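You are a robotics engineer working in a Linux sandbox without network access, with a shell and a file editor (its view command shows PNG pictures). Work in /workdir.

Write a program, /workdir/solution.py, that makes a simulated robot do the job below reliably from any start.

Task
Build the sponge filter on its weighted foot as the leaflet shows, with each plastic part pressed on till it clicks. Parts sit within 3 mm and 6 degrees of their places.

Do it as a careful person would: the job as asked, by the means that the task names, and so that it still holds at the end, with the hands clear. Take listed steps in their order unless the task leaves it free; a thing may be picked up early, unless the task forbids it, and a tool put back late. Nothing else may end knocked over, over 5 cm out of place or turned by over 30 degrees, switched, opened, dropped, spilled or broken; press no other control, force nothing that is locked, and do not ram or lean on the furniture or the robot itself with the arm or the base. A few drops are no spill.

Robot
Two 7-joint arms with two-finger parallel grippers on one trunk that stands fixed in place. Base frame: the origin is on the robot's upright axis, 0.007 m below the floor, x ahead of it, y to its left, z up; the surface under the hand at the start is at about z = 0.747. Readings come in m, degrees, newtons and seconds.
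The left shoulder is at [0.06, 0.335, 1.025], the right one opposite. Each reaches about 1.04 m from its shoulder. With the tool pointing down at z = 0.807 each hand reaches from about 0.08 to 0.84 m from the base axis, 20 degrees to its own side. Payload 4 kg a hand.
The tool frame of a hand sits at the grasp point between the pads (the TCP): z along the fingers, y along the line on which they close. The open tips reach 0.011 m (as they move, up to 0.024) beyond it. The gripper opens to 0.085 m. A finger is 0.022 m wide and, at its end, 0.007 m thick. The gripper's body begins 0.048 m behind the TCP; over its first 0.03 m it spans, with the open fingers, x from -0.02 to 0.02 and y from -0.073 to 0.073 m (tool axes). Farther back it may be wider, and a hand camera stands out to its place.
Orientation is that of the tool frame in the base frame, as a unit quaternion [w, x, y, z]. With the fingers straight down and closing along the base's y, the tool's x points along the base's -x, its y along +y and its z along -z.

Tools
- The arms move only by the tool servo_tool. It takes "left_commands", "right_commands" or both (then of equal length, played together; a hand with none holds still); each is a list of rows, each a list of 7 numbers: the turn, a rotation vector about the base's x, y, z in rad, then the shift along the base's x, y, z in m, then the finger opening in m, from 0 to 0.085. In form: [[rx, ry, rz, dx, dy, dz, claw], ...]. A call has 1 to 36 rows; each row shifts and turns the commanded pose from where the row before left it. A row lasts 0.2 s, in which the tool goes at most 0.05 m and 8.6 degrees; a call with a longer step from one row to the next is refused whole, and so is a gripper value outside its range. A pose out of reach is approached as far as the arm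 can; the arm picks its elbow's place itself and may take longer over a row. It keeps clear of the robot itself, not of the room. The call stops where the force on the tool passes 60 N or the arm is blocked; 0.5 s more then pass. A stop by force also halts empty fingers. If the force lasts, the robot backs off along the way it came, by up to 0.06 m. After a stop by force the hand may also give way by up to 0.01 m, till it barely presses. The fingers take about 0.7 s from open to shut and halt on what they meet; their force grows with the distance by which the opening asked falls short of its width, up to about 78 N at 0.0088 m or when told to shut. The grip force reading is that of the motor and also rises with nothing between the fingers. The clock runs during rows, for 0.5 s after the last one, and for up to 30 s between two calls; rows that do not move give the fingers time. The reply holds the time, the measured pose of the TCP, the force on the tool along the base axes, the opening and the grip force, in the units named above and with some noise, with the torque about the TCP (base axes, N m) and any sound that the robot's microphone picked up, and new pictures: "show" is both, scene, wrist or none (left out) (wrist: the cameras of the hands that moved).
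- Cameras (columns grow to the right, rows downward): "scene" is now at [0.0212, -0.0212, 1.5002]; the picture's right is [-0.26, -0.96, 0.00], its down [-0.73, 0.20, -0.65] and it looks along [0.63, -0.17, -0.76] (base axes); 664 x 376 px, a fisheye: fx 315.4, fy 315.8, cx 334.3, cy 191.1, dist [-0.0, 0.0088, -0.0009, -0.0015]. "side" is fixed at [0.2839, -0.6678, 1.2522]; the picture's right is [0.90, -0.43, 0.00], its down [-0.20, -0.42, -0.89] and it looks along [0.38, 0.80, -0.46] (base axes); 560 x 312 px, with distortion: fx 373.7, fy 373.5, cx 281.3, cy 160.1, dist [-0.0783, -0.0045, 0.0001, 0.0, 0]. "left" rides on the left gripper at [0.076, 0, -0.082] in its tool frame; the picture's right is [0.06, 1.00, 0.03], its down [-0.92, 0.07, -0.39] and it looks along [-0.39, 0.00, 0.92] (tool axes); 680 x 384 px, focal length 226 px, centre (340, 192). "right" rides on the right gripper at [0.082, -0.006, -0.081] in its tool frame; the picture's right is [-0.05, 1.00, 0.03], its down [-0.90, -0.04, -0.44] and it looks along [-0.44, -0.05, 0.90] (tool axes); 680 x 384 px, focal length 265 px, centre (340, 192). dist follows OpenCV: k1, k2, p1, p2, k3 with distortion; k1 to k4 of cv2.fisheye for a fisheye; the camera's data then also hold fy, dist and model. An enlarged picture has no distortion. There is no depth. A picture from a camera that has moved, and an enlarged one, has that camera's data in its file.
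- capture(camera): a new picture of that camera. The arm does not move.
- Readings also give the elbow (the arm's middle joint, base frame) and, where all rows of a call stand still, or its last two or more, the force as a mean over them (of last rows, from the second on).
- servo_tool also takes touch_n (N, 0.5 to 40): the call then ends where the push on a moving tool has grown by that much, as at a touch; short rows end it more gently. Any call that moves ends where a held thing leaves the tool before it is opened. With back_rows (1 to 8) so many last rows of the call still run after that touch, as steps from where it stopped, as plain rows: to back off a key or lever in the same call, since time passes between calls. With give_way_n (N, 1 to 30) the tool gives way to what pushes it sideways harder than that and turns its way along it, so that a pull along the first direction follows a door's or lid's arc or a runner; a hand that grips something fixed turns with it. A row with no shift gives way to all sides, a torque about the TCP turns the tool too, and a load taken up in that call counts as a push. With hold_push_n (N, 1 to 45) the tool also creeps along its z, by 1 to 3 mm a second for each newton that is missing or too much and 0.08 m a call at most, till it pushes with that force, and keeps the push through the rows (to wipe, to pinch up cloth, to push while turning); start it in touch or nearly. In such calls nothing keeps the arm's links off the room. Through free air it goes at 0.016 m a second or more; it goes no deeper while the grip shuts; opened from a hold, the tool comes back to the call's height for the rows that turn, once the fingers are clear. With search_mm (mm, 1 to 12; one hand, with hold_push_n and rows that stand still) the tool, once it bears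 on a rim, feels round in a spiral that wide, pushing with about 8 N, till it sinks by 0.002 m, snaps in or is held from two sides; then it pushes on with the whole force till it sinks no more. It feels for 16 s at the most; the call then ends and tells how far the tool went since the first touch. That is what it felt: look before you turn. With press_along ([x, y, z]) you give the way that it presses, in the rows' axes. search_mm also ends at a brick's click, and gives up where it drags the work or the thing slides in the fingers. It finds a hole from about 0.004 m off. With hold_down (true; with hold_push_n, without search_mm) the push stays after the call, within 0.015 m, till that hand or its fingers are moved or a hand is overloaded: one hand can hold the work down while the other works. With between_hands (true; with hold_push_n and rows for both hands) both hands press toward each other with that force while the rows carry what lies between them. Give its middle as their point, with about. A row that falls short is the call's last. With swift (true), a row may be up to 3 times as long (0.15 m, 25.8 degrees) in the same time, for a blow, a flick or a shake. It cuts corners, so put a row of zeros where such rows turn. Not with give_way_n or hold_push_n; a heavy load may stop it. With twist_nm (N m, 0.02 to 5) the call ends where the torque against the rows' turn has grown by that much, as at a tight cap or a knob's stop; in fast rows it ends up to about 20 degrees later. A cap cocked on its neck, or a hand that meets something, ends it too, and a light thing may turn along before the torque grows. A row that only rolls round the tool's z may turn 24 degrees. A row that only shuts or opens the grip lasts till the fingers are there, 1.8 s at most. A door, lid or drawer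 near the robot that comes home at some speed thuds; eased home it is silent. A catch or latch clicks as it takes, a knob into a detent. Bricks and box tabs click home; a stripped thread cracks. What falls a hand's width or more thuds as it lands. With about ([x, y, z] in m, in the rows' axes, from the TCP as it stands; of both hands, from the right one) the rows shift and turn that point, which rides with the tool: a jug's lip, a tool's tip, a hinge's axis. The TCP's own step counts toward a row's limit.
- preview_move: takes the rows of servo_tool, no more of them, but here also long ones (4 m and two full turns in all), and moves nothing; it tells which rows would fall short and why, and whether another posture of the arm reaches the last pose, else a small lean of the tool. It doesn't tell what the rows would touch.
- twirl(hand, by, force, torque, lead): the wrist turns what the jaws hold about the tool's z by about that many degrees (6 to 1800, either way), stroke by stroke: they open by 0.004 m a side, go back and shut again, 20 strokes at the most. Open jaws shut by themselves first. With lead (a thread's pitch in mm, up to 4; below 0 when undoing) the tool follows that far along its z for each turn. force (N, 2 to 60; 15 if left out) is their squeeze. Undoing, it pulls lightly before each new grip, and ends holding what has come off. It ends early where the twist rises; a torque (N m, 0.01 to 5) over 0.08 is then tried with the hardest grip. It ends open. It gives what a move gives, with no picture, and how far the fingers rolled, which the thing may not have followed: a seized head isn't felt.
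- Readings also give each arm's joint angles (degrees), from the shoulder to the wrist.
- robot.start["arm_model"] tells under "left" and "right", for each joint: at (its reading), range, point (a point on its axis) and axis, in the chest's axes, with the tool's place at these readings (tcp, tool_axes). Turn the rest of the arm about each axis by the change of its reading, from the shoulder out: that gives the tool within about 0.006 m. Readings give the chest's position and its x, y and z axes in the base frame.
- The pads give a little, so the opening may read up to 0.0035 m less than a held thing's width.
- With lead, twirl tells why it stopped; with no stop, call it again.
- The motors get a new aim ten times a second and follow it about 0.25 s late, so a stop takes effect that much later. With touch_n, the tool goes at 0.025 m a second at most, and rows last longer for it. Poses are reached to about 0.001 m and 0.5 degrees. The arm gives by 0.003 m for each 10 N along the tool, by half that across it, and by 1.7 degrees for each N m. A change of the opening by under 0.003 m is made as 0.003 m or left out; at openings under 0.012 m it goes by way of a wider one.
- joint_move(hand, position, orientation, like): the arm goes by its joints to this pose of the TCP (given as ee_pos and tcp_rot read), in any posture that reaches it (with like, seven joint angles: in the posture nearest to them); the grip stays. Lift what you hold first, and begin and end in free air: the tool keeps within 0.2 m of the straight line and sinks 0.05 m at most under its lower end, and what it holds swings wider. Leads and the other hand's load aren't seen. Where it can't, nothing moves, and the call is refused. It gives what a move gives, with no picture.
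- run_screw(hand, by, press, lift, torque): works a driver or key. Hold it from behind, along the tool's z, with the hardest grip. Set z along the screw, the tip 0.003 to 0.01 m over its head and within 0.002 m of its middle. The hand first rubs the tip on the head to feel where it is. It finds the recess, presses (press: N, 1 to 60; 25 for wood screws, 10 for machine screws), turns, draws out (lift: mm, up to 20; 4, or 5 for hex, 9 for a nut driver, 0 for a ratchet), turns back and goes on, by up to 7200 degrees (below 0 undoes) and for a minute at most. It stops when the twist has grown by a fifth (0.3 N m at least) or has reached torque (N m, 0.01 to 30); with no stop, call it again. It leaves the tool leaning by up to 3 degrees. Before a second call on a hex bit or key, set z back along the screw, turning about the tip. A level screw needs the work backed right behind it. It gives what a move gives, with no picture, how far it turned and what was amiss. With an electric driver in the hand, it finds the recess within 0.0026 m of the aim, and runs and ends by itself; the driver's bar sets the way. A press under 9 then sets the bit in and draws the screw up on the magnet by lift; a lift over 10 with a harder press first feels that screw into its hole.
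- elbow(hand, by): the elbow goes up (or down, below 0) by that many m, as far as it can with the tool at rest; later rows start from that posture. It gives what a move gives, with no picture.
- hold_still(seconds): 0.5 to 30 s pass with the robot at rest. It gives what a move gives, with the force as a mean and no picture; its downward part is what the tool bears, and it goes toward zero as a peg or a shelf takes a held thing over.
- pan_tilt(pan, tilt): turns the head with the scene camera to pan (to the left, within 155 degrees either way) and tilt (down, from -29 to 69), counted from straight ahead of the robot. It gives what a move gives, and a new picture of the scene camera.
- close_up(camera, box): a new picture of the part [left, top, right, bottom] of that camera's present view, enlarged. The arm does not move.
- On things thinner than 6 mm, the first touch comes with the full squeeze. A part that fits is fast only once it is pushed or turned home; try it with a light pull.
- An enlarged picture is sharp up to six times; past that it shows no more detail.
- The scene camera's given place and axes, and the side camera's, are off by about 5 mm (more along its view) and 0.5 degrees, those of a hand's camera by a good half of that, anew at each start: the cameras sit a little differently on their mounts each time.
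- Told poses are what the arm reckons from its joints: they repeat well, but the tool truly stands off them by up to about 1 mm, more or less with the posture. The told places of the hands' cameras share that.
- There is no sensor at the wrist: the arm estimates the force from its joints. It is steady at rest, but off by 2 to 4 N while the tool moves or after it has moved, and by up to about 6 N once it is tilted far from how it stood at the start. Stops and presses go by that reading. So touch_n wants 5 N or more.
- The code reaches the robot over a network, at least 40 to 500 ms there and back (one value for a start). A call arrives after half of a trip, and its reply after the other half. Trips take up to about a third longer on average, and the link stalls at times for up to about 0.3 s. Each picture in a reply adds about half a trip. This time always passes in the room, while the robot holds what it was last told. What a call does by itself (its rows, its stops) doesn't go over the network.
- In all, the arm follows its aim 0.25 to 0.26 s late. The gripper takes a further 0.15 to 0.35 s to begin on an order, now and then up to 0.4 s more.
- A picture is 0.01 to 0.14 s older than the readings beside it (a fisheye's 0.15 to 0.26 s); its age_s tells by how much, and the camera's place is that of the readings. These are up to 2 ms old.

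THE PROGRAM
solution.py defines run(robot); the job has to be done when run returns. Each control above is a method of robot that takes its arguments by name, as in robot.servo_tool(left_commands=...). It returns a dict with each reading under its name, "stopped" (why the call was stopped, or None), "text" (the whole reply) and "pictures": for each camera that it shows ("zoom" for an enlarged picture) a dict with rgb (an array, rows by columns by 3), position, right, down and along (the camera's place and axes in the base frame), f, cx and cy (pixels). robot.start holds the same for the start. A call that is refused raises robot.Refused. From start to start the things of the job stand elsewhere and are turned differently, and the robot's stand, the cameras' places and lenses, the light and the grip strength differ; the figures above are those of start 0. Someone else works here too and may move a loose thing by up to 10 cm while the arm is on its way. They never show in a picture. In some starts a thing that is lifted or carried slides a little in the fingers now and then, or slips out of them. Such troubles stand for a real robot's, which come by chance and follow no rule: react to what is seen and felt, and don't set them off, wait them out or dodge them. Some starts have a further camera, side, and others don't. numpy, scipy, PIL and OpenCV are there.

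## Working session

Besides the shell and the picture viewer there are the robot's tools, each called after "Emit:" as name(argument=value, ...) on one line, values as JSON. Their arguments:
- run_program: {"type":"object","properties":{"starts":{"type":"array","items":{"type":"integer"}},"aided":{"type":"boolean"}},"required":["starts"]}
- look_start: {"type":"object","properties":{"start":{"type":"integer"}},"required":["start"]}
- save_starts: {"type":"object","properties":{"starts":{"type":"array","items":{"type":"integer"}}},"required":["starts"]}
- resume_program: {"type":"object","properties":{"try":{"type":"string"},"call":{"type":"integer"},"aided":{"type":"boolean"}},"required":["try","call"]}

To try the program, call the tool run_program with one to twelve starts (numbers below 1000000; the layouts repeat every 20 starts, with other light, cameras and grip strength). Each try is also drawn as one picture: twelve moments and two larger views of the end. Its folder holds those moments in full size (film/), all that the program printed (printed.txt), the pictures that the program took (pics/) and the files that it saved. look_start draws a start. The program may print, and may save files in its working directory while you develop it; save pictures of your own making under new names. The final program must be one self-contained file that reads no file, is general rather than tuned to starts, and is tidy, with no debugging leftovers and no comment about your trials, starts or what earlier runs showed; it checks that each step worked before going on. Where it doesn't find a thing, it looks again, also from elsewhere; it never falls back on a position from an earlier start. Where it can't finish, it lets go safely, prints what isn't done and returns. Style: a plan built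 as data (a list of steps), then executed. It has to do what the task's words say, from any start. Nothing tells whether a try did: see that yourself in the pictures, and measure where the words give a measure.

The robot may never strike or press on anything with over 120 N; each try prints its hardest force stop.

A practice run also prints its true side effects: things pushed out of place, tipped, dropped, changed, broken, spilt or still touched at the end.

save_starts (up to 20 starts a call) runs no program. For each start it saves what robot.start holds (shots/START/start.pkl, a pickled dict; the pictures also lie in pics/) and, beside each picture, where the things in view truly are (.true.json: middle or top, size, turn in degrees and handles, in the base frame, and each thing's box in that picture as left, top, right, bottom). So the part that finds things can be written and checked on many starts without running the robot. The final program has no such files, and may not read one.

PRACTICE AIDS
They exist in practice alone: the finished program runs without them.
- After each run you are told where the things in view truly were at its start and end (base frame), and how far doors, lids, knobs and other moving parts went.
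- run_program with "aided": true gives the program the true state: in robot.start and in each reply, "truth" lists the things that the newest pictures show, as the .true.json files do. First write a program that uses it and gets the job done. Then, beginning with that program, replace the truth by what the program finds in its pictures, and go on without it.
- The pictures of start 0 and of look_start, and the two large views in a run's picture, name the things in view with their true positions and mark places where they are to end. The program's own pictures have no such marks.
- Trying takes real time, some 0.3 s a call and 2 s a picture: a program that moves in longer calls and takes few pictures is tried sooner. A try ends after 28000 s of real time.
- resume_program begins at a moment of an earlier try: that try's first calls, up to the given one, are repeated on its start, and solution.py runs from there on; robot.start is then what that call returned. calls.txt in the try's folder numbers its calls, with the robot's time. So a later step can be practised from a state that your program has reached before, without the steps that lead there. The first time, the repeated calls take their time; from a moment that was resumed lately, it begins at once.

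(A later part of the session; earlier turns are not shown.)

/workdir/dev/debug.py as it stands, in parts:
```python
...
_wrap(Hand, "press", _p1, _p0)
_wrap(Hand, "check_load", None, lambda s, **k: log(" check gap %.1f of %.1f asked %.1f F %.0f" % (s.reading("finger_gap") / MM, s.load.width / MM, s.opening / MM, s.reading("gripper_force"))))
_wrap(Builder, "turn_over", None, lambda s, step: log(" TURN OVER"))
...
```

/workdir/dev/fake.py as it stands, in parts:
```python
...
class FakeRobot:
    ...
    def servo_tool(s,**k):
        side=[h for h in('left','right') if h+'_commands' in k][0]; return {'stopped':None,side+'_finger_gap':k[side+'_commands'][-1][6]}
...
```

Emit:
resume_program(try="043_start64", call=523, aided=true)

```text
start 64: the program ran to its end; ended at 904 s after 40 calls; force stops 0; side effects: the hand isn't clear of sf lid; sf fine was dropped, not set down; picture: runs/044_start64/film.png
truly, at the start (base frame, m): weighted filter foot middle [0.735, -0.23, 0.756], turned -132.0 degrees; ceramic ring middle [0.725, -0.108, 0.757], turned -152.0 degrees; coarse sponge middle [0.878, 0.041, 0.769], turned 111.0 degrees; fine sponge middle [0.679, 0.05, 0.763], turned -145.0 degrees; air stone middle [0.557, -0.513, 0.766], turned 72.0 degrees; slotted core middle [0.71, -0.509, 0.801], turned 107.0 degrees; sponge cap middle [0.709, -0.422, 0.772], turned 98.0 degrees; lift tube middle [0.611, -0.416, 0.761], turned -53.0 degrees; outlet spout middle [0.665, -0.537, 0.763], turned -176.0 degrees; air inlet middle [0.636, -0.348, 0.75], turned -11.0 degrees; teal t-shirt middle [0.673, -0.742, 0.777], its own corners (two of the hem, then the upper outer ends) [[0.682, -0.806, 0.743], [0.649, -0.745, 0.743], [0.711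, -0.642, 0.743], [0.717, -0.728, 0.743]], the middle of its top edge [0.698, -0.732, 0.818], 17% lying open; tube board middle [0.672, -0.466, 0.75], turned -103.0 degrees
truly, at the end (base frame, m): weighted filter foot middle [0.735, -0.23, 0.756], turned -132.0 degrees; ceramic ring middle [0.735, -0.23, 0.768], turned -129.0 degrees; coarse sponge middle [0.735, -0.23, 0.796], turned 83.0 degrees; fine sponge middle [0.784, -0.274, 0.764], turned -97.0 degrees; air stone middle [0.737, -0.23, 0.856], turned 84.0 degrees; slotted core middle [0.735, -0.23, 0.809], turned 178.0 degrees; sponge cap middle [0.714, -0.418, 0.772], turned 101.0 degrees; lift tube middle [0.613, -0.417, 0.76], turned -30.0 degrees; outlet spout middle [0.665, -0.537, 0.763], turned -176.0 degrees; air inlet middle [0.636, -0.348, 0.75], turned -11.0 degrees; tube board middle [0.672, -0.466, 0.75], turned -103.0 degrees; sponge filter leaflet middle [0.976, -0.314, 0.874], turned -106.0 degrees; teal t-shirt middle [0.673, -0.742, 0.777], its own corners (two of the hem, then the upper outer ends) [[0.682, -0.806, 0.743], [0.649, -0.745, 0.743], [0.711, -0.642, 0.743], [0.717, -0.728, 0.743]], the middle of its top edge [0.698, -0.732, 0.818], 17% lying open; sponge board middle [0.788, -0.014, 0.746], turned -93.0 degrees
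the tool; the commanded pose is now the measured one
grip 26.4 t 855.7 gap 27.5 F 1.9 z 780.2 None
grip 44.0 t 857.1 gap 44.0 F 0.0 z 780.3 None
grip 25.0 t 859.1 gap 26.9 F 4.5 z 780.6 stopped in row 2 (right hand): the held thing left the tool; the commanded pose is now the measured one
grip 25.0 t 860.1 gap 25.3 F 5.0 z 780.6 None
grip 25.0 t 861.2 gap 25.3 F 4.9 z 780.6 None
grip 44.0 t 862.6 gap 44.0 F 0.1 z 780.6 None
grip 24.0 t 864.9 gap 28.0 F 0.1 z 780.8 stopped in row 2 (right hand): the held thing left the tool; the commanded pose is now the measured one
grip 24.0 t 866.4 gap 30.1 F 2.1 z 781.0 stopped in row 2 (right hand): the held thing left the tool; the commanded pose is now the measured one
grip 24.0 t 867.9 gap 28.0 F 0.0 z 781.3 stopped in row 2 (right hand): the held thing left the tool; the commanded pose is now the measured one
grip 44.0 t 869.4 gap 43.5 F 0.0 z 781.3 None
grip 23.0 t 871.6 gap 27.2 F 9.1 z 781.7 stopped in row 2 (right hand): the held thing left the tool; the commanded pose is now the measured one
grip 23.0 t 873.2 gap 24.8 F 5.6 z 781.8 stopped in row 2 (right hand): the held thing left the tool; the commanded pose is now the measured one
grip 23.0 t 874.2 gap 24.8 F 5.2 z 781.8 None
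grip 44.0 t 875.7 gap 44.5 F 0.1 z 781.8 None
grip 26.4 t 877.1 gap 27.2 F 2.4 z 781.9 None
grip 26.4 t 878.0 gap 27.2 F 1.8 z 781.9 None
grip 44.0 t 879.4 gap 44.0 F 0.1 z 781.9 None
grip 25.0 t 880.8 gap 24.0 F 27.4 z 782.2 None
grip 25.0 t 881.7 gap 27.2 F 4.3 z 782.2 stopped in row 1 (right hand): the held thing left the tool; the commanded pose is now the measured one
grip 44.0 t 883.2 gap 44.0 F 0.1 z 782.3 None
grip 32.0 t 884.6 gap 32.0 F 0.2 z 782.3 None
grip 26.4 t 886.1 gap 27.2 F 2.2 z 782.4 None
grip 26.4 t 887.4 gap 27.2 F 2.3 z 782.4 None
grip 44.0 t 888.8 gap 43.5 F 0.1 z 782.4 None
grip 32.0 t 890.2 gap 31.7 F 0.1 z 782.4 None
grip 25.0 t 891.7 gap 25.9 F 3.6 z 782.6 None
grip 25.0 t 892.7 gap 25.9 F 3.4 z 782.6 None
grip 44.0 t 894.4 gap 43.5 F 0.0 z 782.6 None
ramp t 896.2 gap 23.7 F 23.0 z 782.9 None
grip 26.4 t 897.1 gap 27.5 F 0.9 z 781.7 stopped in row 2 (right hand): the held thing left the tool; the commanded pose is now the measured one
grip 44.0 t 898.5 gap 44.0 F 0.0 z 781.9 None
ramp t 901.3 gap 28.0 F 1.8 z 782.1 stopped in row 6 (right hand): the held thing left the tool; the commanded pose is now the measured one
grip 25.0 t 902.3 gap 25.9 F 3.3 z 782.2 None
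grip 44.0 t 904.0 gap 44.8 F 0.1 z 782.2 None
```

```bash
cd /workdir && cat > solution.py <<'EOF'
import numpy as np
def run(robot):
    side='right'
    def go(rows):
        r=robot.servo_tool(**{side+'_commands':rows})
        return '%.1f/%.0f%s'%(r[side+'_finger_gap']*1000,r[side+'_gripper_force'],'!' if r['stopped'] else '')
    def grip(o,n=2): return go([[0,0,0,0,0,0,o]]*n)
    for pre in (.032,.0305):
      for a in (.0264,.0258,.0252,.0245):
        out=[]
        for k in range(4):
            grip(pre); out.append(grip(a)+' '+grip(a))
        print(pre,a,' | '.join(out))
    grip(.032); print(grip(.0257), go([[0,0,0,0,0,.015,.0257]]*5),go([[0,0,0,0,0,.015,.0257]]*5))
EOF
```

```text
(no output)
```

Emit:
resume_program(try="043_start64", call=523, aided=true)

```text
start 64: the program ran to its end; ended at 992 s after 100 calls; force stops 0; side effects: sf fine was dropped, not set down; picture: runs/045_start64/film.png
truly, at the start (base frame, m): weighted filter foot middle [0.735, -0.23, 0.756], turned -132.0 degrees; ceramic ring middle [0.725, -0.108, 0.757], turned -152.0 degrees; coarse sponge middle [0.878, 0.041, 0.769], turned 111.0 degrees; fine sponge middle [0.679, 0.05, 0.763], turned -145.0 degrees; air stone middle [0.557, -0.513, 0.766], turned 72.0 degrees; slotted core middle [0.71, -0.509, 0.801], turned 107.0 degrees; sponge cap middle [0.709, -0.422, 0.772], turned 98.0 degrees; lift tube middle [0.611, -0.416, 0.761], turned -53.0 degrees; outlet spout middle [0.665, -0.537, 0.763], turned -176.0 degrees; air inlet middle [0.636, -0.348, 0.75], turned -11.0 degrees; teal t-shirt middle [0.673, -0.742, 0.777], its own corners (two of the hem, then the upper outer ends) [[0.682, -0.806, 0.743], [0.649, -0.745, 0.743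], [0.711, -0.642, 0.743], [0.717, -0.728, 0.743]], the middle of its top edge [0.698, -0.732, 0.818], 17% lying open; tube board middle [0.672, -0.466, 0.75], turned -103.0 degrees
truly, at the end (base frame, m): weighted filter foot middle [0.735, -0.23, 0.756], turned -132.0 degrees; ceramic ring middle [0.735, -0.23, 0.768], turned -129.0 degrees; coarse sponge middle [0.735, -0.23, 0.796], turned 83.0 degrees; fine sponge middle [0.784, -0.274, 0.764], turned -97.0 degrees; air stone middle [0.737, -0.23, 0.856], turned 84.0 degrees; slotted core middle [0.735, -0.23, 0.809], turned 178.0 degrees; sponge cap middle [0.7, -0.421, 0.772], turned 104.0 degrees; lift tube middle [0.613, -0.417, 0.761], turned -30.0 degrees; outlet spout middle [0.665, -0.537, 0.763], turned -176.0 degrees; air inlet middle [0.636, -0.348, 0.75], turned -11.0 degrees; tube board middle [0.672, -0.466, 0.75], turned -103.0 degrees; sponge filter leaflet middle [0.976, -0.314, 0.874], turned -106.0 degrees; teal t-shirt middle [0.673, -0.742, 0.777], its own corners (two of the hem, then the upper outer ends) [[0.682, -0.806, 0.743], [0.649, -0.745, 0.743], [0.711, -0.642, 0.743], [0.717, -0.728, 0.743]], the middle of its top edge [0.698, -0.732, 0.818], 17% lying open
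0.032 0.0264 26.4/3 26.4/2 | 27.2/3 27.2/2 | 28.0/4! 27.2/1! | 27.2/1! 27.5/2
0.032 0.0258 23.2/24 27.2/1! | 25.9/4 25.9/4 | 26.9/3 26.9/2 | 26.9/0! 27.2/2
0.032 0.0252 25.9/4 25.9/3 | 25.9/3 25.9/4 | 25.9/3 25.9/4 | 28.8/0! 33.6/2!
0.032 0.0245 28.5/0! 27.5/9! | 28.0/1! 32.8/1! | 28.5/0! 28.0/10! | 27.5/1! 21.1/23
0.0305 0.0264 25.9/18 27.5/0! | 21.6/17 27.2/1! | 27.2/0! 27.5/2 | 27.2/2 27.2/2
0.0305 0.0258 26.9/1! 27.2/2 | 26.9/2! 27.2/2 | 26.9/1! 27.2/2 | 27.5/3! 27.2/2!
0.0305 0.0252 27.2/5! 25.6/5 | 27.5/7! 25.6/4 | 27.5/6! 28.0/8! | 28.0/2! 26.4/3
0.0305 0.0245 24.3/6 24.3/7 | 26.9/7! 33.6/1! | 28.5/0! 24.8/0 | 28.0/2! 27.2/7!
28.8/8! 25.9/0! 25.9/0
```

```bash
cd /workdir && for d in runs/0[23]*; do [ -f $d/log.txt ] || continue; s=$(awk '/===== sponge cap/{f=1} /===== lift tube/{f=0} f' $d/log.txt | grep -E "check gap|left the tool|SETBACK" | sed -E 's/ +/ /g; s/! (servo_tool|joint_move).*left the tool.*/L/; s/check gap//; s/of 30.0//; s/^ ?[0-9.]+ //' | cut -c1-50 | tr '\n' '|' | cut -c1-150); [ -n "$s" ] && echo "$(basename $d) $s"; done
```

```text
020_start2 L| 26.2  asked 26.0 F 3|
020_start5  25.5  asked 26.0 F 4|
020_start9 L| 26.5  asked 26.0 F 2|
028_start21 L| 27.6  asked 26.0 F 1| 26.0  asked 26.0 F 0| 26.0  asked 26.0 F 0|SETBACK the sponge cap is not in the fingers| 27.3  asked 26.0 F 3|
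028_start23 L| 26.3  asked 26.0 F 3|
028_start24  27.7  asked 26.0 F 3|
028_start26 L| 26.9  asked 26.0 F 3|
028_start27  27.3  asked 26.0 F 3|
028_start28  24.8  asked 26.0 F 4|
028_start31  26.4  asked 26.0 F 3|
028_start33 L| 26.3  asked 26.0 F 3|
034_start22  26.8  asked 26.0 F 2|SETBACK joint_move was refused: it found no way th|SETBACK joint_move was refused: it found no way th|SETBACK joint_move was ref
034_start25 L| 26.7  asked 26.0 F 3| 26.7  asked 26.0 F 3|SETBACK joint_move was refused: it found no way th|
034_start29 L| 26.4  asked 26.0 F 3|
034_start32  26.2  asked 26.0 F 3|
034_start34  26.4  asked 26.0 F 4|
034_start35  26.4  asked 26.0 F 3|
034_start37  27.2  asked 26.0 F 4|
034_start38  26.4  asked 26.0 F 3|
034_start40 L| 27.3  asked 26.0 F 2| 27.3  asked 26.0 F 2|
034_start50  26.5  asked 26.0 F 3|
039_start22 L|L| 22.9  asked 23.0 F 0| 23.1  asked 23.0 F 0| 26.0  asked 26.2 F 0|SETBACK the sponge cap is not in the fingers| 23.9  asked 23.0 F 6| 26.8  asked 
039_start36 L| 26.4  asked 23.0 F 14| 20.4  asked 23.0 F 19|L| 22.7  asked 23.0 F 0| 26.0  asked 26.2 F 0|SETBACK the sponge cap is not in the fingers|L| 26.8  as
039_start39  22.1  asked 23.0 F 9| 25.6  asked 26.2 F 0|SETBACK the sponge cap is not in the fingers| 22.1  asked 23.0 F 10| 26.9  asked 26.2 F 0|SETBACK the spon
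039_start41  24.7  asked 23.0 F 6|
039_start42  23.5  asked 23.0 F 8| 26.0  asked 26.2 F 0|SETBACK the sponge cap sits badly in the fingers| 26.0  asked 26.2 F 0|SETBACK the sponge cap sits badly i
039_start47  24.8  asked 23.0 F 6| 26.5  asked 26.2 F 0|SETBACK the sponge cap sits badly in the fingers| 26.5  asked 26.2 F 0|SETBACK the sponge cap sits badly i
```

```bash
cd /workdir && awk '/===== sponge cap/{f=1} /===== lift tube/{f=0} f' runs/043_start55/log.txt | grep -E " pr |held|check|heard" | sed -E 's/ +/ /g' | cut -c1-170; cat > solution.py <<'EOF'
import numpy as np
def run(robot):
    side='right'
    def go(rows):
        r=robot.servo_tool(**{side+'_commands':rows})
        return '%.1f/%.0f%s'%(r[side+'_finger_gap']*1000,r[side+'_gripper_force'],'!' if r['stopped'] else '')
    def grip(o,n=2): return go([[0,0,0,0,0,0,o]]*n)
    for a in (.022,.020,.018,.015,.010,0):
        out=[]
        for k in range(2):
            grip(.044); out.append(' '.join(grip(a) for _ in range(4)))
        print(a,' | '.join(out))
    print(go([[0,0,0,0,0,.015,0]]*5),go([[0,0,0,0,0,.015,0]]*5))
    robot.capture(camera='right')
EOF
```

```text
 817.1 check gap 26.0 of 30.0 asked 26.4 F 4
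 835.5 held 0.59 sup [72. 67.] d [-0.8 -0.2 0. ] [-0.1 0.6 0. ] rel [ 0.9 0. 160.7] TRUE[ 1. 0. 161.] 0 foot[0.696, -0.024, 0.746] 0 gap 26.0 -37/76 54/28 94/28 d058
 848.1 held 0.47 sup [65. 77.] d [-0.6 0.3 -0.4] [1.3 0.7 0. ] rel [ -0.5 0.1 131.7] TRUE[ -1. 0. 132.] 1 foot[0.696, -0.024, 0.746] 0 gap 29.6 -35/73 94/28 54/28 d059
 855.2 pr [-0.4 -0.1 -2.4] [0. 0. 0.] [-2.3 0.5 0. ] 0.0296 19.1
 856.0 pr [-0.1 0. -4.9] [-0.1 0. -0.1] [-2.1 1.9 -0.5] 0.0296 19.6
 856.8 pr [-0.1 -0.4 -8. ] [-0.1 0. -0.1] [-4.1 0.8 -0.6] 0.0296 18.5
 857.6 pr [-0.2 -0.1 -9. ] [-0.1 0. -0.1] [-3.7 0.4 0.1] 0.0296 18.7
 858.9 pr [-0.2 -0.1 -8.8] [0. 0. 0.] [-3.9 0.5 0.1] 0.0296 19.2
 863.2 held 0.46 sup [75. 75.] d [ 0.4 -0.3 -0.7] [0.1 0. 0. ] rel [ -0.1 -0.1 122.6] TRUE[ -1. 0. 123.] 1 foot[0.696, -0.024, 0.746] 0 gap 29.6 -34/71 54/28 94/28 d060
 870.2 pr [ 0. 0. -2.6] [0. 0. 0.] [-3.3 1.9 0. ] 0.0296 19.5
 871.0 pr [-0.2 0. -5.1] [0.1 0. 0.1] [-2.4 1. -1.1] 0.0296 18.9
 871.8 pr [ 0. 0. -7.5] [ 0.1 -0.1 0.1] [-2.3 0.8 -0.2] 0.0296 19.7
 872.6 pr [ 0. 0.1 -10.3] [ 0.1 -0.1 0.1] [-1.9 1.8 -1. ] 0.0296 19.1
 873.4 pr [ -0.1 0. -13.8] [ 0.1 -0.1 0.1] [-2.5 0.1 -1. ] 0.0296 18.6
 874.4 pr [ -0.1 0. -17.4] [ 0.1 -0. -0.1] [-3.4 1.1 0.8] 0.0296 19.0
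 875.1 pr [ 0.3 0.1 -19.6] [ 0.1 -0. 0.1] [-3. 0.6 0.7] 0.0296 19.3
 876.0 pr [ 0.5 -0.3 -20.6] [-0. -0.2 -0.1] [-3.4 0.6 4.4] 0.0296 18.8
 876.8 pr [ 0.5 -0.3 -20.7] [-0.1 -0.1 0.1] [-2.8 0.8 6.6] 0.0296 19.6
 877.6 ! servo_tool None heard snap
 877.6 pr [ 0.4 0.1 -21.5] [0.3 0.5 0.2] [0.5 0.7 7.4] 0.0296 18.8
 878.9 pr [ 0.6 0.1 -21.5] [0.3 0.5 0.2] [-1.2 1.3 1.7] 0.0296 19.8
```

Emit:
resume_program(try="043_start64", call=523, aided=true)

```text
start 64: the program ran to its end; ended at 931 s after 63 calls; force stops 0; side effects: sf lid is still touched; sf fine was dropped, not set down; picture: runs/046_start64/film.png
truly, at the start (base frame, m): weighted filter foot middle [0.735, -0.23, 0.756], turned -132.0 degrees; ceramic ring middle [0.725, -0.108, 0.757], turned -152.0 degrees; coarse sponge middle [0.878, 0.041, 0.769], turned 111.0 degrees; fine sponge middle [0.679, 0.05, 0.763], turned -145.0 degrees; air stone middle [0.557, -0.513, 0.766], turned 72.0 degrees; slotted core middle [0.71, -0.509, 0.801], turned 107.0 degrees; sponge cap middle [0.709, -0.422, 0.772], turned 98.0 degrees; lift tube middle [0.611, -0.416, 0.761], turned -53.0 degrees; outlet spout middle [0.665, -0.537, 0.763], turned -176.0 degrees; air inlet middle [0.636, -0.348, 0.75], turned -11.0 degrees; teal t-shirt middle [0.673, -0.742, 0.777], its own corners (two of the hem, then the upper outer ends) [[0.682, -0.806, 0.743], [0.649, -0.745, 0.743], [0.711, -0.642, 0.743], [0.717, -0.728, 0.743]], the middle of its top edge [0.698, -0.732, 0.818], 17% lying open; tube board middle [0.672, -0.466, 0.75], turned -103.0 degrees
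truly, at the end (base frame, m): weighted filter foot middle [0.735, -0.23, 0.756], turned -132.0 degrees; ceramic ring middle [0.735, -0.23, 0.768], turned -129.0 degrees; coarse sponge middle [0.735, -0.23, 0.796], turned 83.0 degrees; fine sponge middle [0.784, -0.274, 0.764], turned -97.0 degrees; air stone middle [0.737, -0.23, 0.856], turned 84.0 degrees; slotted core middle [0.735, -0.23, 0.809], turned 178.0 degrees; sponge cap middle [0.713, -0.42, 0.921], turned 101.0 degrees; lift tube middle [0.613, -0.417, 0.76], turned -30.0 degrees; outlet spout middle [0.665, -0.537, 0.763], turned -176.0 degrees; air inlet middle [0.636, -0.348, 0.75], turned -11.0 degrees; tube board middle [0.672, -0.466, 0.75], turned -103.0 degrees; sponge filter leaflet middle [0.976, -0.314, 0.874], turned -106.0 degrees; teal t-shirt middle [0.673, -0.742, 0.777], its own corners (two of the hem, then the upper outer ends) [[0.682, -0.806, 0.743], [0.649, -0.745, 0.743], [0.711, -0.642, 0.743], [0.717, -0.728, 0.743]], the middle of its top edge [0.698, -0.732, 0.818], 17% lying open
0.022 21.6/32 26.4/2! 23.7/7 23.7/8 | 25.6/11! 22.4/1 23.7/8 23.7/8
0.02 22.4/12 22.4/12 22.4/12 22.4/12 | 21.6/15 22.1/12 22.1/12 22.1/12
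0.018 21.1/17 21.1/17 21.1/17 21.1/18 | 21.1/18 21.1/17 21.1/17 21.1/17
0.015 19.5/30 20.0/24 20.0/24 20.0/24 | 19.5/31 20.0/24 20.0/24 20.0/24
0.01 19.2/34 19.2/34 19.2/34 19.2/34 | 19.2/33 19.2/33 19.2/33 19.2/33
0 19.2/36 19.2/36 19.2/35 19.2/36 | 19.2/35 19.2/36 19.2/36 19.2/36
19.2/36 19.2/36
```

```bash
cd /workdir && ls runs/046_start64/pics runs/046_start64/film | head -30; cat dev/probe.py; ls shots | tr '\n' ' '
```

```text
runs/046_start64/film:
00_844s.png
01_844s.png
02_844s.png
03_890s.png
04_890s.png
05_890s.png
06_890s.png
07_890s.png
08_890s.png
09_931s.png
10_931s.png
11_931s.png

runs/046_start64/pics:
638_right.json
638_right.png
"""usage: probe.py START scene.pkl FIRST_STEP_INDEX [extra.py]  -> solution.py for resume_program"""
import pickle,glob,sys,numpy as np
st=pickle.load(open('/workdir/shots/%s/start.pkl'%sys.argv[1],'rb'))
def plain(o):
    if isinstance(o,dict): return {k:plain(v) for k,v in o.items() if k!='rgb'}
    if isinstance(o,(list,tuple,np.ndarray)): return [plain(v) for v in o]
    return o.item() if hasattr(o,'item') else o
keep=plain({k:st[k] for k in st if k in ('arm_model','chest axes','chest position','pictures') or k.endswith(('ee_pos','tcp_rot'))})
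sc=pickle.load(open(sys.argv[2],'rb'))[0]
s="\n\n\n".join(open(f).read().strip("\n") for f in sorted(glob.glob('/workdir/dev/src/*.py')))+"\n"
s=s.replace("build_plan(RINGS), 0\n","build_plan(RINGS), %s\n"%sys.argv[3])
s+=open('/workdir/dev/debug.py').read()+"\nKEEP=%r\nSC=%r\n"%(keep,plain({k:sc[k] for k in('level','foot','leaflet','built')}))+'''
_bi = Builder.__init__
def _bi2(s, robot):
    now = dict(robot.start); robot.start.update(KEEP); _bi(s, robot); s.link.readings.update(now)
    for h in s.hands: h.opening = round(float(h.reading("finger_gap")), 3)
Builder.__init__ = _bi2
def _begin(s):
    sc = s.scene; sc.level, sc.foot, sc.leaflet = SC["level"], Pose(*SC["foot"]), Pose(*SC["leaflet"])
    sc.built = {PARTS[k]: Pose(*v) for k, v in SC["built"].items()}; sc.fast = [t for t in sc.built if t not in RINGS and t is not STONE]
    for h in s.hands: h.grip(WIDE_OPEN); h.calibrate()
    return RINGS
Surveyor.begin = _begin
'''
if len(sys.argv)>4: s+=open(sys.argv[4]).read()
compile(s,'s','exec'); open('/workdir/solution.py','w').write(s)
0 1 10 100 101 102 103 104 105 106 107 108 109 11 110 111 112 113 114 115 116 117 118 119 12 13 14 15 16 17 18 19 2 20 200 201 202 203 204 205 206 207 208 209 21 210 211 212 213 214 215 216 217 218 219 22 220 221 222 223 224 225 226 227 228 229 23 230 231 232 233 234 235 236 237 238 239 24 240 241 242 243 244 245 246 247 248 249 25 250 251 252 253 254 255 256 257 258 259 26 27 28 29 3 30 31 32 33 34 35 36 37 38 39 4 5 50 6 7 8 9 
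```

```bash
cd /workdir && cat dev/src/10_geometry.py dev/src/20_vision.py
```

```text
import copy
import itertools
from contextlib import suppress
from dataclasses import dataclass, field, replace
from functools import cache, cached_property
from operator import attrgetter, itemgetter

import cv2
import numpy as np
from scipy.linalg import block_diag
from scipy.sparse.csgraph import dijkstra
from scipy.spatial import KDTree
from scipy.spatial.transform import Rotation

MM = 0.001
X, Y, Z = np.eye(3)
first = itemgetter(0)


# ---------------------------------------------------------------- geometry

def unit(v):
    v = np.asarray(v, float)
    return v / np.maximum(np.linalg.norm(v, axis=-1, keepdims=True), 1e-12)


def turn(axis, degrees):
    return cv2.Rodrigues(np.radians(degrees) * np.asarray(axis, float))[0]


def rotation_vector(R):
    return Rotation.from_matrix(R).as_rotvec()


def pointing(heading, tilt, roll=0):
    """The turn of a tool that points this far up from straight down; unrolled, it has its camera on top."""
    return turn(Z, heading) @ turn(Y, -tilt) @ turn(X, 180) @ turn(Z, roll)


def angle_between(a, b):
    return np.degrees(np.arccos(np.clip(unit(a) @ unit(b).T, -1, 1)))


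def turn_between(a, b):
    return np.degrees(np.arccos(np.clip(((a.R * b.R).sum() - 1) / 2, -1, 1)))


def heading_of(v):
    return np.degrees(np.arctan2(v[1], v[0]))


def level_part(v):
    return v * (1, 1, 0)


def grid(*axes):
    return np.stack(np.meshgrid(*axes, indexing="ij"), -1).reshape(-1, len(axes))


def spaced(a, b, step):
    """Values or points from a to b, both included, at most step apart."""
    return np.linspace(a, b, int(np.ceil(np.linalg.norm(np.subtract(b, a)) / step)) + 1)


def thinned(items, count):
    return items[np.linspace(0, len(items) - 1, min(count, len(items))).astype(int)]


def circle(radius, z, count):
    a = np.arange(count) * 2 * np.pi / count
    return np.c_[radius * np.cos(a), radius * np.sin(a), np.full(count, z)]


class Pose:
    """A turn (or stretch) R and a shift p; pose @ other chains poses or moves points."""

    def __init__(self, R=None, p=(0, 0, 0)):
        self.R = np.eye(3) if R is None else np.asarray(R, float)
        self.p = np.asarray(p, float)
        self.x, self.y, self.z = self.R.T

    def __matmul__(self, other):
        if isinstance(other, Pose):
            return Pose(self.R @ other.R, self.R @ other.p + self.p)
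        return np.asarray(other) @ self.R.T + self.p

    @cached_property
    def inverse(self):
        back = cv2.invert(self.R)[1]
        return Pose(back, -back @ self.p)

    def shifted(self, by):
        return Pose(self.R, self.p + by)

    def turned(self, R, about):
        return Pose(R @ self.R, R @ (self.p - about) + about)

    def way_to(self, other):
        """The rotation vector and the shift that lead to the other pose."""
        return np.r_[rotation_vector(other.R @ self.R.T), other.p - self.p]

    def toward(self, other, share):
        way = self.way_to(other) * share
        return Pose(cv2.Rodrigues(way[:3])[0] @ self.R, self.p + way[3:])

    def tilted_to(self, tilt):
        """Its turn, changed by the least that sets its z at this angle from the vertical."""
        return turn(unit(np.cross(Z, self.z)), tilt - angle_between(Z, self.z)) @ self.R


class Round:
    """A solid of revolution. Its outline runs upward as (radius, height) in mm; marks are circles on its faces."""

    def __init__(self, outline, marks=(), pose=Pose()):
        self.outline = np.array(outline) * MM
        self.circles = np.array([*outline, *marks]) * MM
        self.bands = [(a, b) for a, b in zip(self.outline, self.outline[1:]) if b[1] > a[1]]
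        self.pose = pose
        self.hulls = [pose @ np.vstack([circle(*a, 24), circle(*b, 24)]) for a, b in self.bands]

    def skin(self, step):
        closed = [(0, self.outline[0, 1]), *self.outline, (0, self.outline[-1, 1])]
        rings = np.vstack([spaced(a, b, step)[1:] for a, b in zip(closed, closed[1:])])
        return self.pose @ np.vstack([circle(r, z, int(2 * np.pi * r / step) + 1) for r, z in rings])

    def edges(self, eye, step):
        """Points and tangents of its circles and of its contour as seen from the eye."""
        eye = self.pose.inverse @ eye
        points = [circle(r, z, int(2 * np.pi * r / step) + 3) for r, z in self.circles]
        tangents = [np.c_[-p[:, 1], p[:, 0], 0 * p[:, 2]] for p in points]
        for (r0, z0), (r1, z1) in self.bands:
            cosine = (r0 + (eye[2] - z0) * (r1 - r0) / (z1 - z0)) / max(np.hypot(*eye[:2]), 1e-9)
            for side in (-1, 1) if abs(cosine) < 1 else ():
                a = np.arctan2(eye[1], eye[0]) + side * np.arccos(cosine)
                out = np.array([np.cos(a), np.sin(a), 0])
                line = spaced(out * r0 + Z * z0, out * r1 + Z * z1, step)
                points.append((line[1:] + line[:-1]) / 2)
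                tangents.append(line[1:] - line[:-1])
        return self.pose @ np.vstack(points), unit(np.vstack(tangents)) @ self.pose.R.T

    def hides(self, eye, points):
        back = self.pose.inverse
        eye, points = back @ eye, back @ points
        (r0, z0), (r1, z1) = np.transpose(self.bands, (1, 2, 0))[..., None]
        (x, y, z), (dx, dy, dz) = points.T, unit(eye - points).T + 1e-9
        enter, leave = np.sort([(z0 - z) / dz, (z1 - z) / dz], 0).clip(0.4 * MM, np.linalg.norm(eye - points, axis=1))
        probes = np.array([enter, leave, np.clip(-(x * dx + y * dy) / (dx * dx + dy * dy), enter, leave)])
        radius = r0 + (r1 - r0) * (z + probes * dz - z0) / (z1 - z0)
        return ((np.hypot(x + probes * dx, y + probes * dy) < radius - 0.02 * MM) & (enter < leave)).any((0, 1))


class Block:
    """A box between two corners in mm. Lines, if given, are the edges by which it is known in a picture."""

    def __init__(self, low, high, lines=None, pose=Pose()):
        self.low, self.high = np.minimum(low, high) * MM, np.maximum(low, high) * MM
        self.pose = pose
        corners = grid(*zip(self.low, self.high))
        self.hulls = [pose @ corners]
        self.lines = (np.array(lines) * MM if lines else
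                      [(a, b) for a, b in itertools.combinations(corners, 2) if (a != b).sum() == 1])

    def skin(self, step):
        points = grid(*(spaced(a, b, step) for a, b in zip(self.low, self.high)))
        return self.pose @ points[(np.isclose(points, self.low) | np.isclose(points, self.high)).any(1)]

    def edges(self, eye, step):
        lines = [spaced(a, b, step) for a, b in self.lines]
        points = np.vstack([(line[1:] + line[:-1]) / 2 for line in lines])
        return self.pose @ points, unit(np.vstack([np.diff(line, axis=0) for line in lines])) @ self.pose.R.T

    def hides(self, eye, points):
        back = self.pose.inverse
        eye, points = back @ eye, back @ points
        way = eye - points + 1e-12
        a, b = (self.low + 0.02 * MM - points) / way, (self.high - 0.02 * MM - points) / way
        enter, leave = np.minimum(a, b).max(1).clip(0), np.maximum(a, b).min(1)
        return (enter < leave) & (leave < 1)


class Shape:
    """A rigid thing made of rounds and blocks."""

    def __init__(self, *pieces, grain=2.5 * MM):
        self.pieces, self.grain = pieces, grain
        self.hulls = [hull for piece in pieces for hull in piece.hulls]
        self.corners = np.vstack(self.hulls)
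        self.radius, self.height = self.corners[:, 1:].max(0)
        self.middle = Z * (self.height + self.corners[:, 2].min()) / 2
        self.reach = np.linalg.norm(self.corners - self.middle, axis=1).max()

    @cached_property
    def skin(self):
        return np.vstack([piece.skin(self.grain) for piece in self.pieces])

    def hides(self, pose, eye, points):
        back = pose.inverse
        return np.any([piece.hides(back @ eye, back @ points) for piece in self.pieces], 0)

    def edges(self, pose, eye, step):
        """Points and tangents of the edges that the eye can see."""
        found = [piece.edges(pose.inverse @ eye, step) for piece in self.pieces]
        points, tangents = pose @ np.vstack([f[0] for f in found]), np.vstack([f[1] for f in found]) @ pose.R.T
        seen = ~self.hides(pose, eye, points)
        return points[seen], tangents[seen]

    def pieces_at(self, pose):
        pieces = [copy.copy(piece) for piece in self.pieces]
        for piece in pieces:
            piece.pose, piece.hulls = pose @ piece.pose, [pose @ hull for hull in piece.hulls]
        return pieces

    def centred(self, R, middle):
        return Pose(R, middle - R @ self.middle)

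    def rest_height(self, R):
        """How high its middle is over a level surface on which it rests, turned by R."""
        return -((self.corners - self.middle) @ R[2]).min()


# ---------------------------------------------------------------- pictures and model fitting

EDGE_CONTRAST = 0.035


@dataclass
class Picture:
    """A picture in which the table is about (1, 1, 1).

    Screens are (shape, pose) of what may be in the way; doubt is how far off the camera's place may be.
    """

    image: np.ndarray
    camera: Pose
    f: float
    centre: np.ndarray
    screens: tuple = ()
    doubt: float = 0.01 * MM
    fisheye: list = None

    @property
    def size(self):
        return np.array(self.image.shape[1::-1])

    def behind(self, *screens):
        return replace(self, screens=(*self.screens, *screens))

    def shifted(self, by):
        """The picture as if the camera, and all that is in its way, stood elsewhere."""
        return replace(self, camera=self.camera.shifted(by), screens=[(shape, pose.shifted(by)) for shape, pose in self.screens])

    def project(self, points):
        q = (points - self.camera.p) @ self.camera.R
        flat = q[..., :2] / np.maximum(q[..., 2:], 0.005)
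        if self.fisheye is not None:
            angle = np.arctan(np.linalg.norm(flat, axis=-1, keepdims=True))
            flat = unit(flat) * angle * np.polyval([*self.fisheye[::-1], 1], angle ** 2)
        return self.f * flat + self.centre

    def ray(self, pixels):
        q = (np.asarray(pixels) - self.centre) / self.f
        return q @ self.camera.R[:, :2].T + self.camera.z

    def on_level(self, pixels, z):
        ray = self.ray(pixels)
        return self.camera.p + ray * (z - self.camera.p[2]) / ray[..., 2:]

    def scale(self, point):
        """Pixels to a metre at this point."""
        return self.f / ((point - self.camera.p) @ self.camera.z)

    def firmness(self, point):
        """The inverse covariance of the camera's place, which is least sure along the view of this point."""
        ray = unit(point - self.camera.p)
        return (np.eye(3) - 0.9 * np.outer(ray, ray)) / self.doubt ** 2

    def shows(self, points):
        pixels = self.project(points)
        seen = ((pixels > 3) & (pixels < self.size - 4)).all(1)
        for shape, pose in self.screens:
            seen &= ~shape.hides(pose, self.camera.p, points)
        return seen

    def sample(self, pixels):
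        u, v = np.atleast_2d(*np.moveaxis(pixels.astype(np.float32), -1, 0))
        colours = cv2.remap(self.image, u, v, cv2.INTER_LINEAR, borderMode=cv2.BORDER_REPLICATE)
        return colours.reshape(pixels.shape[:-1] + self.image.shape[2:])

    def window(self, point, half, pixel):
        """The square of this half width round a point, resampled to this pixel size (both in m)."""
        shrink = pixel * self.scale(point)
        count = int(2 * half / pixel) | 1
        corner = self.project(point) - shrink * (count // 2)
        image = cv2.GaussianBlur(self.image, (0, 0), 0.4 * shrink) if shrink > 1.3 else self.image
        image = cv2.warpAffine(image, np.c_[shrink * np.eye(2), corner], (count, count),
                               flags=cv2.INTER_LINEAR | cv2.WARP_INVERSE_MAP, borderMode=cv2.BORDER_REPLICATE)
        return replace(self, image=image, f=self.f / shrink, centre=(self.centre - corner) / shrink)

    def silhouette(self, shape, pose):
        mask = np.zeros(self.image.shape[:2], np.uint8)
        for hull in shape.hulls:
            pixels = np.round(np.clip(self.project(pose @ hull), -2e4, 2e4) * 16).astype(np.int32)
            cv2.fillConvexPoly(mask, cv2.convexHull(pixels), 1, shift=4)
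        return mask

    def outline(self, shape, pose, step):
        """The points of the shape's visible edges, their pixels and the edges' normals in the picture."""
        points, tangents = shape.edges(pose, self.camera.p, step)
        seen = self.shows(points)
        points, tangents = points[seen], tangents[seen]
        pixels = self.project(points)
        along = unit(self.project(points + 0.1 * MM * tangents) - pixels)
        return points, pixels, np.c_[-along[:, 1], along[:, 0]]

    def surface(self, shape, pose):
        """Pixels spread over what can be seen of the shape."""
        points = pose @ thinned(shape.skin, 701)
        return self.project(points[self.behind((shape, pose)).shows(points)])

    def nearest_edges(self, pixels, normals, span):
        """For each pixel, the offset along its normal to the likeliest edge within the span, and how sure that is."""
        offsets = np.arange(-np.ceil(span) - 2, np.ceil(span) + 2.1, 0.5)
        line = pixels[:, None] + offsets[:, None] * normals[:, None]
        along = np.c_[normals[:, 1], -normals[:, 0]][:, None]
        colours = np.mean([self.sample(line + k * along) for k in (-2, -1, 0, 1, 2)], 0)
        slope = np.linalg.norm(colours[:, 3:] - colours[:, :-3], axis=2)
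        contrast = (slope / (np.linalg.norm(colours[:, 3:] + colours[:, :-3], axis=2) / 2 + 0.3))[:, 1:-1]
        before, here, after = slope[:, :-2], slope[:, 1:-1], slope[:, 2:]
        place = (offsets[1:-4] + 0.75) + 0.25 * (after - before) / np.maximum(2 * here - before - after, 1e-6)
        sure = contrast ** 2 / (contrast ** 2 + EDGE_CONTRAST ** 2) * (here >= before) * (here > after)
        place = np.where(sure > 0, place, 0)
        best = np.arange(len(pixels)), (sure * contrast ** 0.3 * np.exp(-(place / span) ** 2)).argmax(1)
        return place[best], sure[best]


@dataclass
class Fit:
    """A shape at a pose that may be off by shift (m) along and by swing (degrees) about these axes.

    Once it is refined, support is the share of its edges that the pictures show.
    """

    shape: Shape
    pose: Pose
    shift: object = 0.02
    swing: object = 30
    axes: np.ndarray = field(default_factory=lambda: np.eye(3))
    support: float = 0.0

    @property
    def middle(self):
        return self.pose @ self.shape.middle

    @property
    def firmness(self):
        frame = np.kron(np.eye(2), self.axes)
        return frame / np.r_[np.radians(self.swing) * np.ones(3), self.shift * np.ones(3)] ** 2 @ frame.T


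def refine(guesses, pictures, span=2 * MM):
    """Fit the guesses to the edges in the pictures, which may each slide by about their doubt."""
    fits = [replace(guess) for guess in guesses]
    prior = block_diag(*(fit.firmness for fit in fits), *(picture.firmness(fits[0].middle) for picture in pictures))
    state = np.zeros(len(prior))
    for share in (1, 1, 0.7, 0.5, 0.35, 0.25, 0, 0, 0):
        normal, right = prior.copy(), -prior @ state
        for i, fit in enumerate(fits):
            met = [[0.0] * 3]
            for k, picture in enumerate(pictures):
                columns = np.r_[6 * i + np.arange(6), 6 * len(fits) + 3 * k + np.arange(3)]
                slide = state[columns[6:]]
                others = [(other.shape, other.pose.shifted(slide)) for other in fits if other is not fit]
                scale = picture.scale(fit.middle)
                points, pixels, normals = picture.behind(*others).outline(fit.shape, fit.pose.shifted(slide), 5 / scale)
                if len(points) < 8:
                    continue
                reach = max(share * span * scale, 2.5)
                offsets, sure = picture.nearest_edges(pixels, normals, reach)
                lean = ((pixels - picture.centre) * normals).sum(1) / picture.f
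                pull = (np.c_[normals, -lean] @ picture.camera.R.T) * picture.scale(points)[:, None]
                rows = np.c_[np.cross(points - fit.middle, pull), pull, pull]
                weights = sure / (1 + (2.5 * offsets / reach) ** 2) ** 2 / reach ** 2
                normal[np.ix_(columns, columns)] += rows.T @ (rows * weights[:, None])
                right[columns] += rows.T @ (offsets * weights)
                met.append(sure * np.exp(-(offsets / max(1.2, 0.25 * MM * scale)) ** 2))
            fit.support = np.concatenate(met).mean()
        change = np.linalg.solve(normal, right)
        state += change
        for fit, (swing, shift) in zip(fits, change[:6 * len(fits)].reshape(-1, 2, 3)):
            fit.pose = fit.pose.turned(cv2.Rodrigues(swing)[0], fit.middle).shifted(shift)
    return fits


def blurred(image, sigma):
    return cv2.GaussianBlur(np.float32(image), (0, 0), sigma)


def grown(mask, pixels):
    return cv2.dilate(mask, cv2.getStructuringElement(cv2.MORPH_ELLIPSE, (2 * pixels + 1,) * 2))


def depth_in(mask):
    """How far each pixel lies inside the mask."""
    return cv2.distanceTransform(np.uint8(mask), cv2.DIST_L2, 5)


def edge_maps(image):
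    """For each of eight directions of the normal, how much each pixel looks like such an edge."""
    image = blurred(image, 0.6)
    gx, gy = cv2.Sobel(image, -1, 1, 0, scale=1 / 8), cv2.Sobel(image, -1, 0, 1, scale=1 / 8)
    xx, xy, yy = (gx * gx).sum(2), (gx * gy).sum(2), (gy * gy).sum(2)
    power = xx + yy + 1e-9
    sure = power / (power + (EDGE_CONTRAST * (np.linalg.norm(image, axis=2) + 0.3)) ** 2)
    angles = np.arange(8) * np.pi / 8
    return [blurred(sure * ((c * c * xx + 2 * c * s * xy + s * s * yy) / power) ** 4, 0.7)
            for c, s in zip(np.cos(angles), np.sin(angles))]


class Matcher:
    """Scores a shape in one picture for small offsets of its middle, by edges and by colour."""

    def __init__(self, shape, picture, middle, offsets, colour, pixel):
        self.shape, self.whole, self.middle, self.colour, self.pixel = shape, picture, middle, colour, pixel
        shifts = (picture.project(middle + offsets) - picture.project(middle)) / (pixel * picture.scale(middle))
        shifts = shifts.clip(-70, 70)
        self.slack = int(np.abs(shifts).max()) + 1
        self.shifts = tuple(np.round(shifts).astype(int).T[::-1] + self.slack)
        stretch = np.linalg.norm(picture.ray(picture.project(middle)))
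        self.view = picture.window(middle, 1.3 * stretch * shape.reach + (self.slack + 7) * pixel, pixel)
        maps = edge_maps(self.view.image) + ([np.float32(colour(self.view.image))] if colour else [])
        self.maps = np.lib.stride_tricks.sliding_window_view(np.array(maps), (2 * self.slack + 1,) * 2, (1, 2))

    def mean(self, channels, pixels):
        u, v = np.clip(np.round(pixels).astype(int) - self.slack, 0, self.maps.shape[1] - 1).T
        return self.maps[channels, v, u].sum(0) / (len(pixels) + 3)

    def colour_in(self, mask):
        pixels = thinned(np.argwhere(mask)[:, ::-1], 97)
        points = self.view.camera.p + self.view.ray(pixels) * self.view.f / self.view.scale(self.middle)
        return self.mean(8, pixels[self.whole.shows(points)])

    def scores(self, R):
        pose = self.shape.centred(R, self.middle)
        points, _, normals = self.whole.outline(self.shape, pose, 2.5 * self.pixel)
        channels = np.round(np.arctan2(normals[:, 1], normals[:, 0]) * 8 / np.pi).astype(int) % 8
        score = self.mean(channels, self.view.project(points))
        if self.colour:
            mask = self.view.silhouette(self.shape, pose)
            score = score + 0.6 * (self.colour_in(mask) - self.colour_in(grown(mask, 4) - grown(mask, 1)))
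        return grown(score, round(self.whole.doubt / self.pixel))[self.shifts]


def search(shape, pictures, middle, turns, offsets, colour=None, pixel=None):
    """Try the shape in each of the turns with its middle at each of the offsets: (score, pose), the best first."""
    matchers = [Matcher(shape, picture, middle, offsets, colour, pixel or shape.reach / 28) for picture in pictures]
    hits = []
    for R in turns:
        scores = np.mean([matcher.scores(R) for matcher in matchers], 0)
        hits.append((scores.max(), shape.centred(R, middle + offsets[scores == scores.max()].mean(0))))
    return sorted(hits, key=first, reverse=True)


def offsets_within(extents, step):
    return grid(*(spaced(-extent, extent, step) for extent in extents))


def tones(image):
    """Lightness, redness and blueness of each pixel, as logarithms; all three are 0 for the table."""
    r, g, b = np.moveaxis(np.log((image + 0.05) / 1.05), -1, 0)
    return np.stack([(r + g + b) / 3, r - g, b - g], -1)


def colour_within(lightness, redness, blueness):
    """A function that tells, from 0 to 1, how well pixels keep within these ranges of tones."""
    low, high = np.float32([lightness, redness, blueness]).T

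    def likeness(image):
        seen = tones(image)
        beyond = np.maximum(low - seen, seen - high).clip(0) / np.float32([0.2, 0.06, 0.06])
        return np.exp(-(beyond ** 2).sum(-1))

    return likeness


def commonest_colour(colours):
    """The colour round which most of these colours lie."""
    spread = tones(colours / np.median(colours)) / (0.25, 0.05, 0.05)
    near = np.linalg.norm(thinned(spread, 150)[:, None] - spread, axis=2) < 1.5
    return np.median(colours[near[near.sum(1).argmax()]], 0) + 1e-3
```

```bash
cd /workdir; python3 -c "
import cv2
im=cv2.imread('runs/046_start64/pics/638_right.png')[120:384,200:480]
cv2.imwrite('v/a.png',cv2.resize(im,None,fx=3,fy=3,interpolation=cv2.INTER_CUBIC))"
```

```text
(no output)
```

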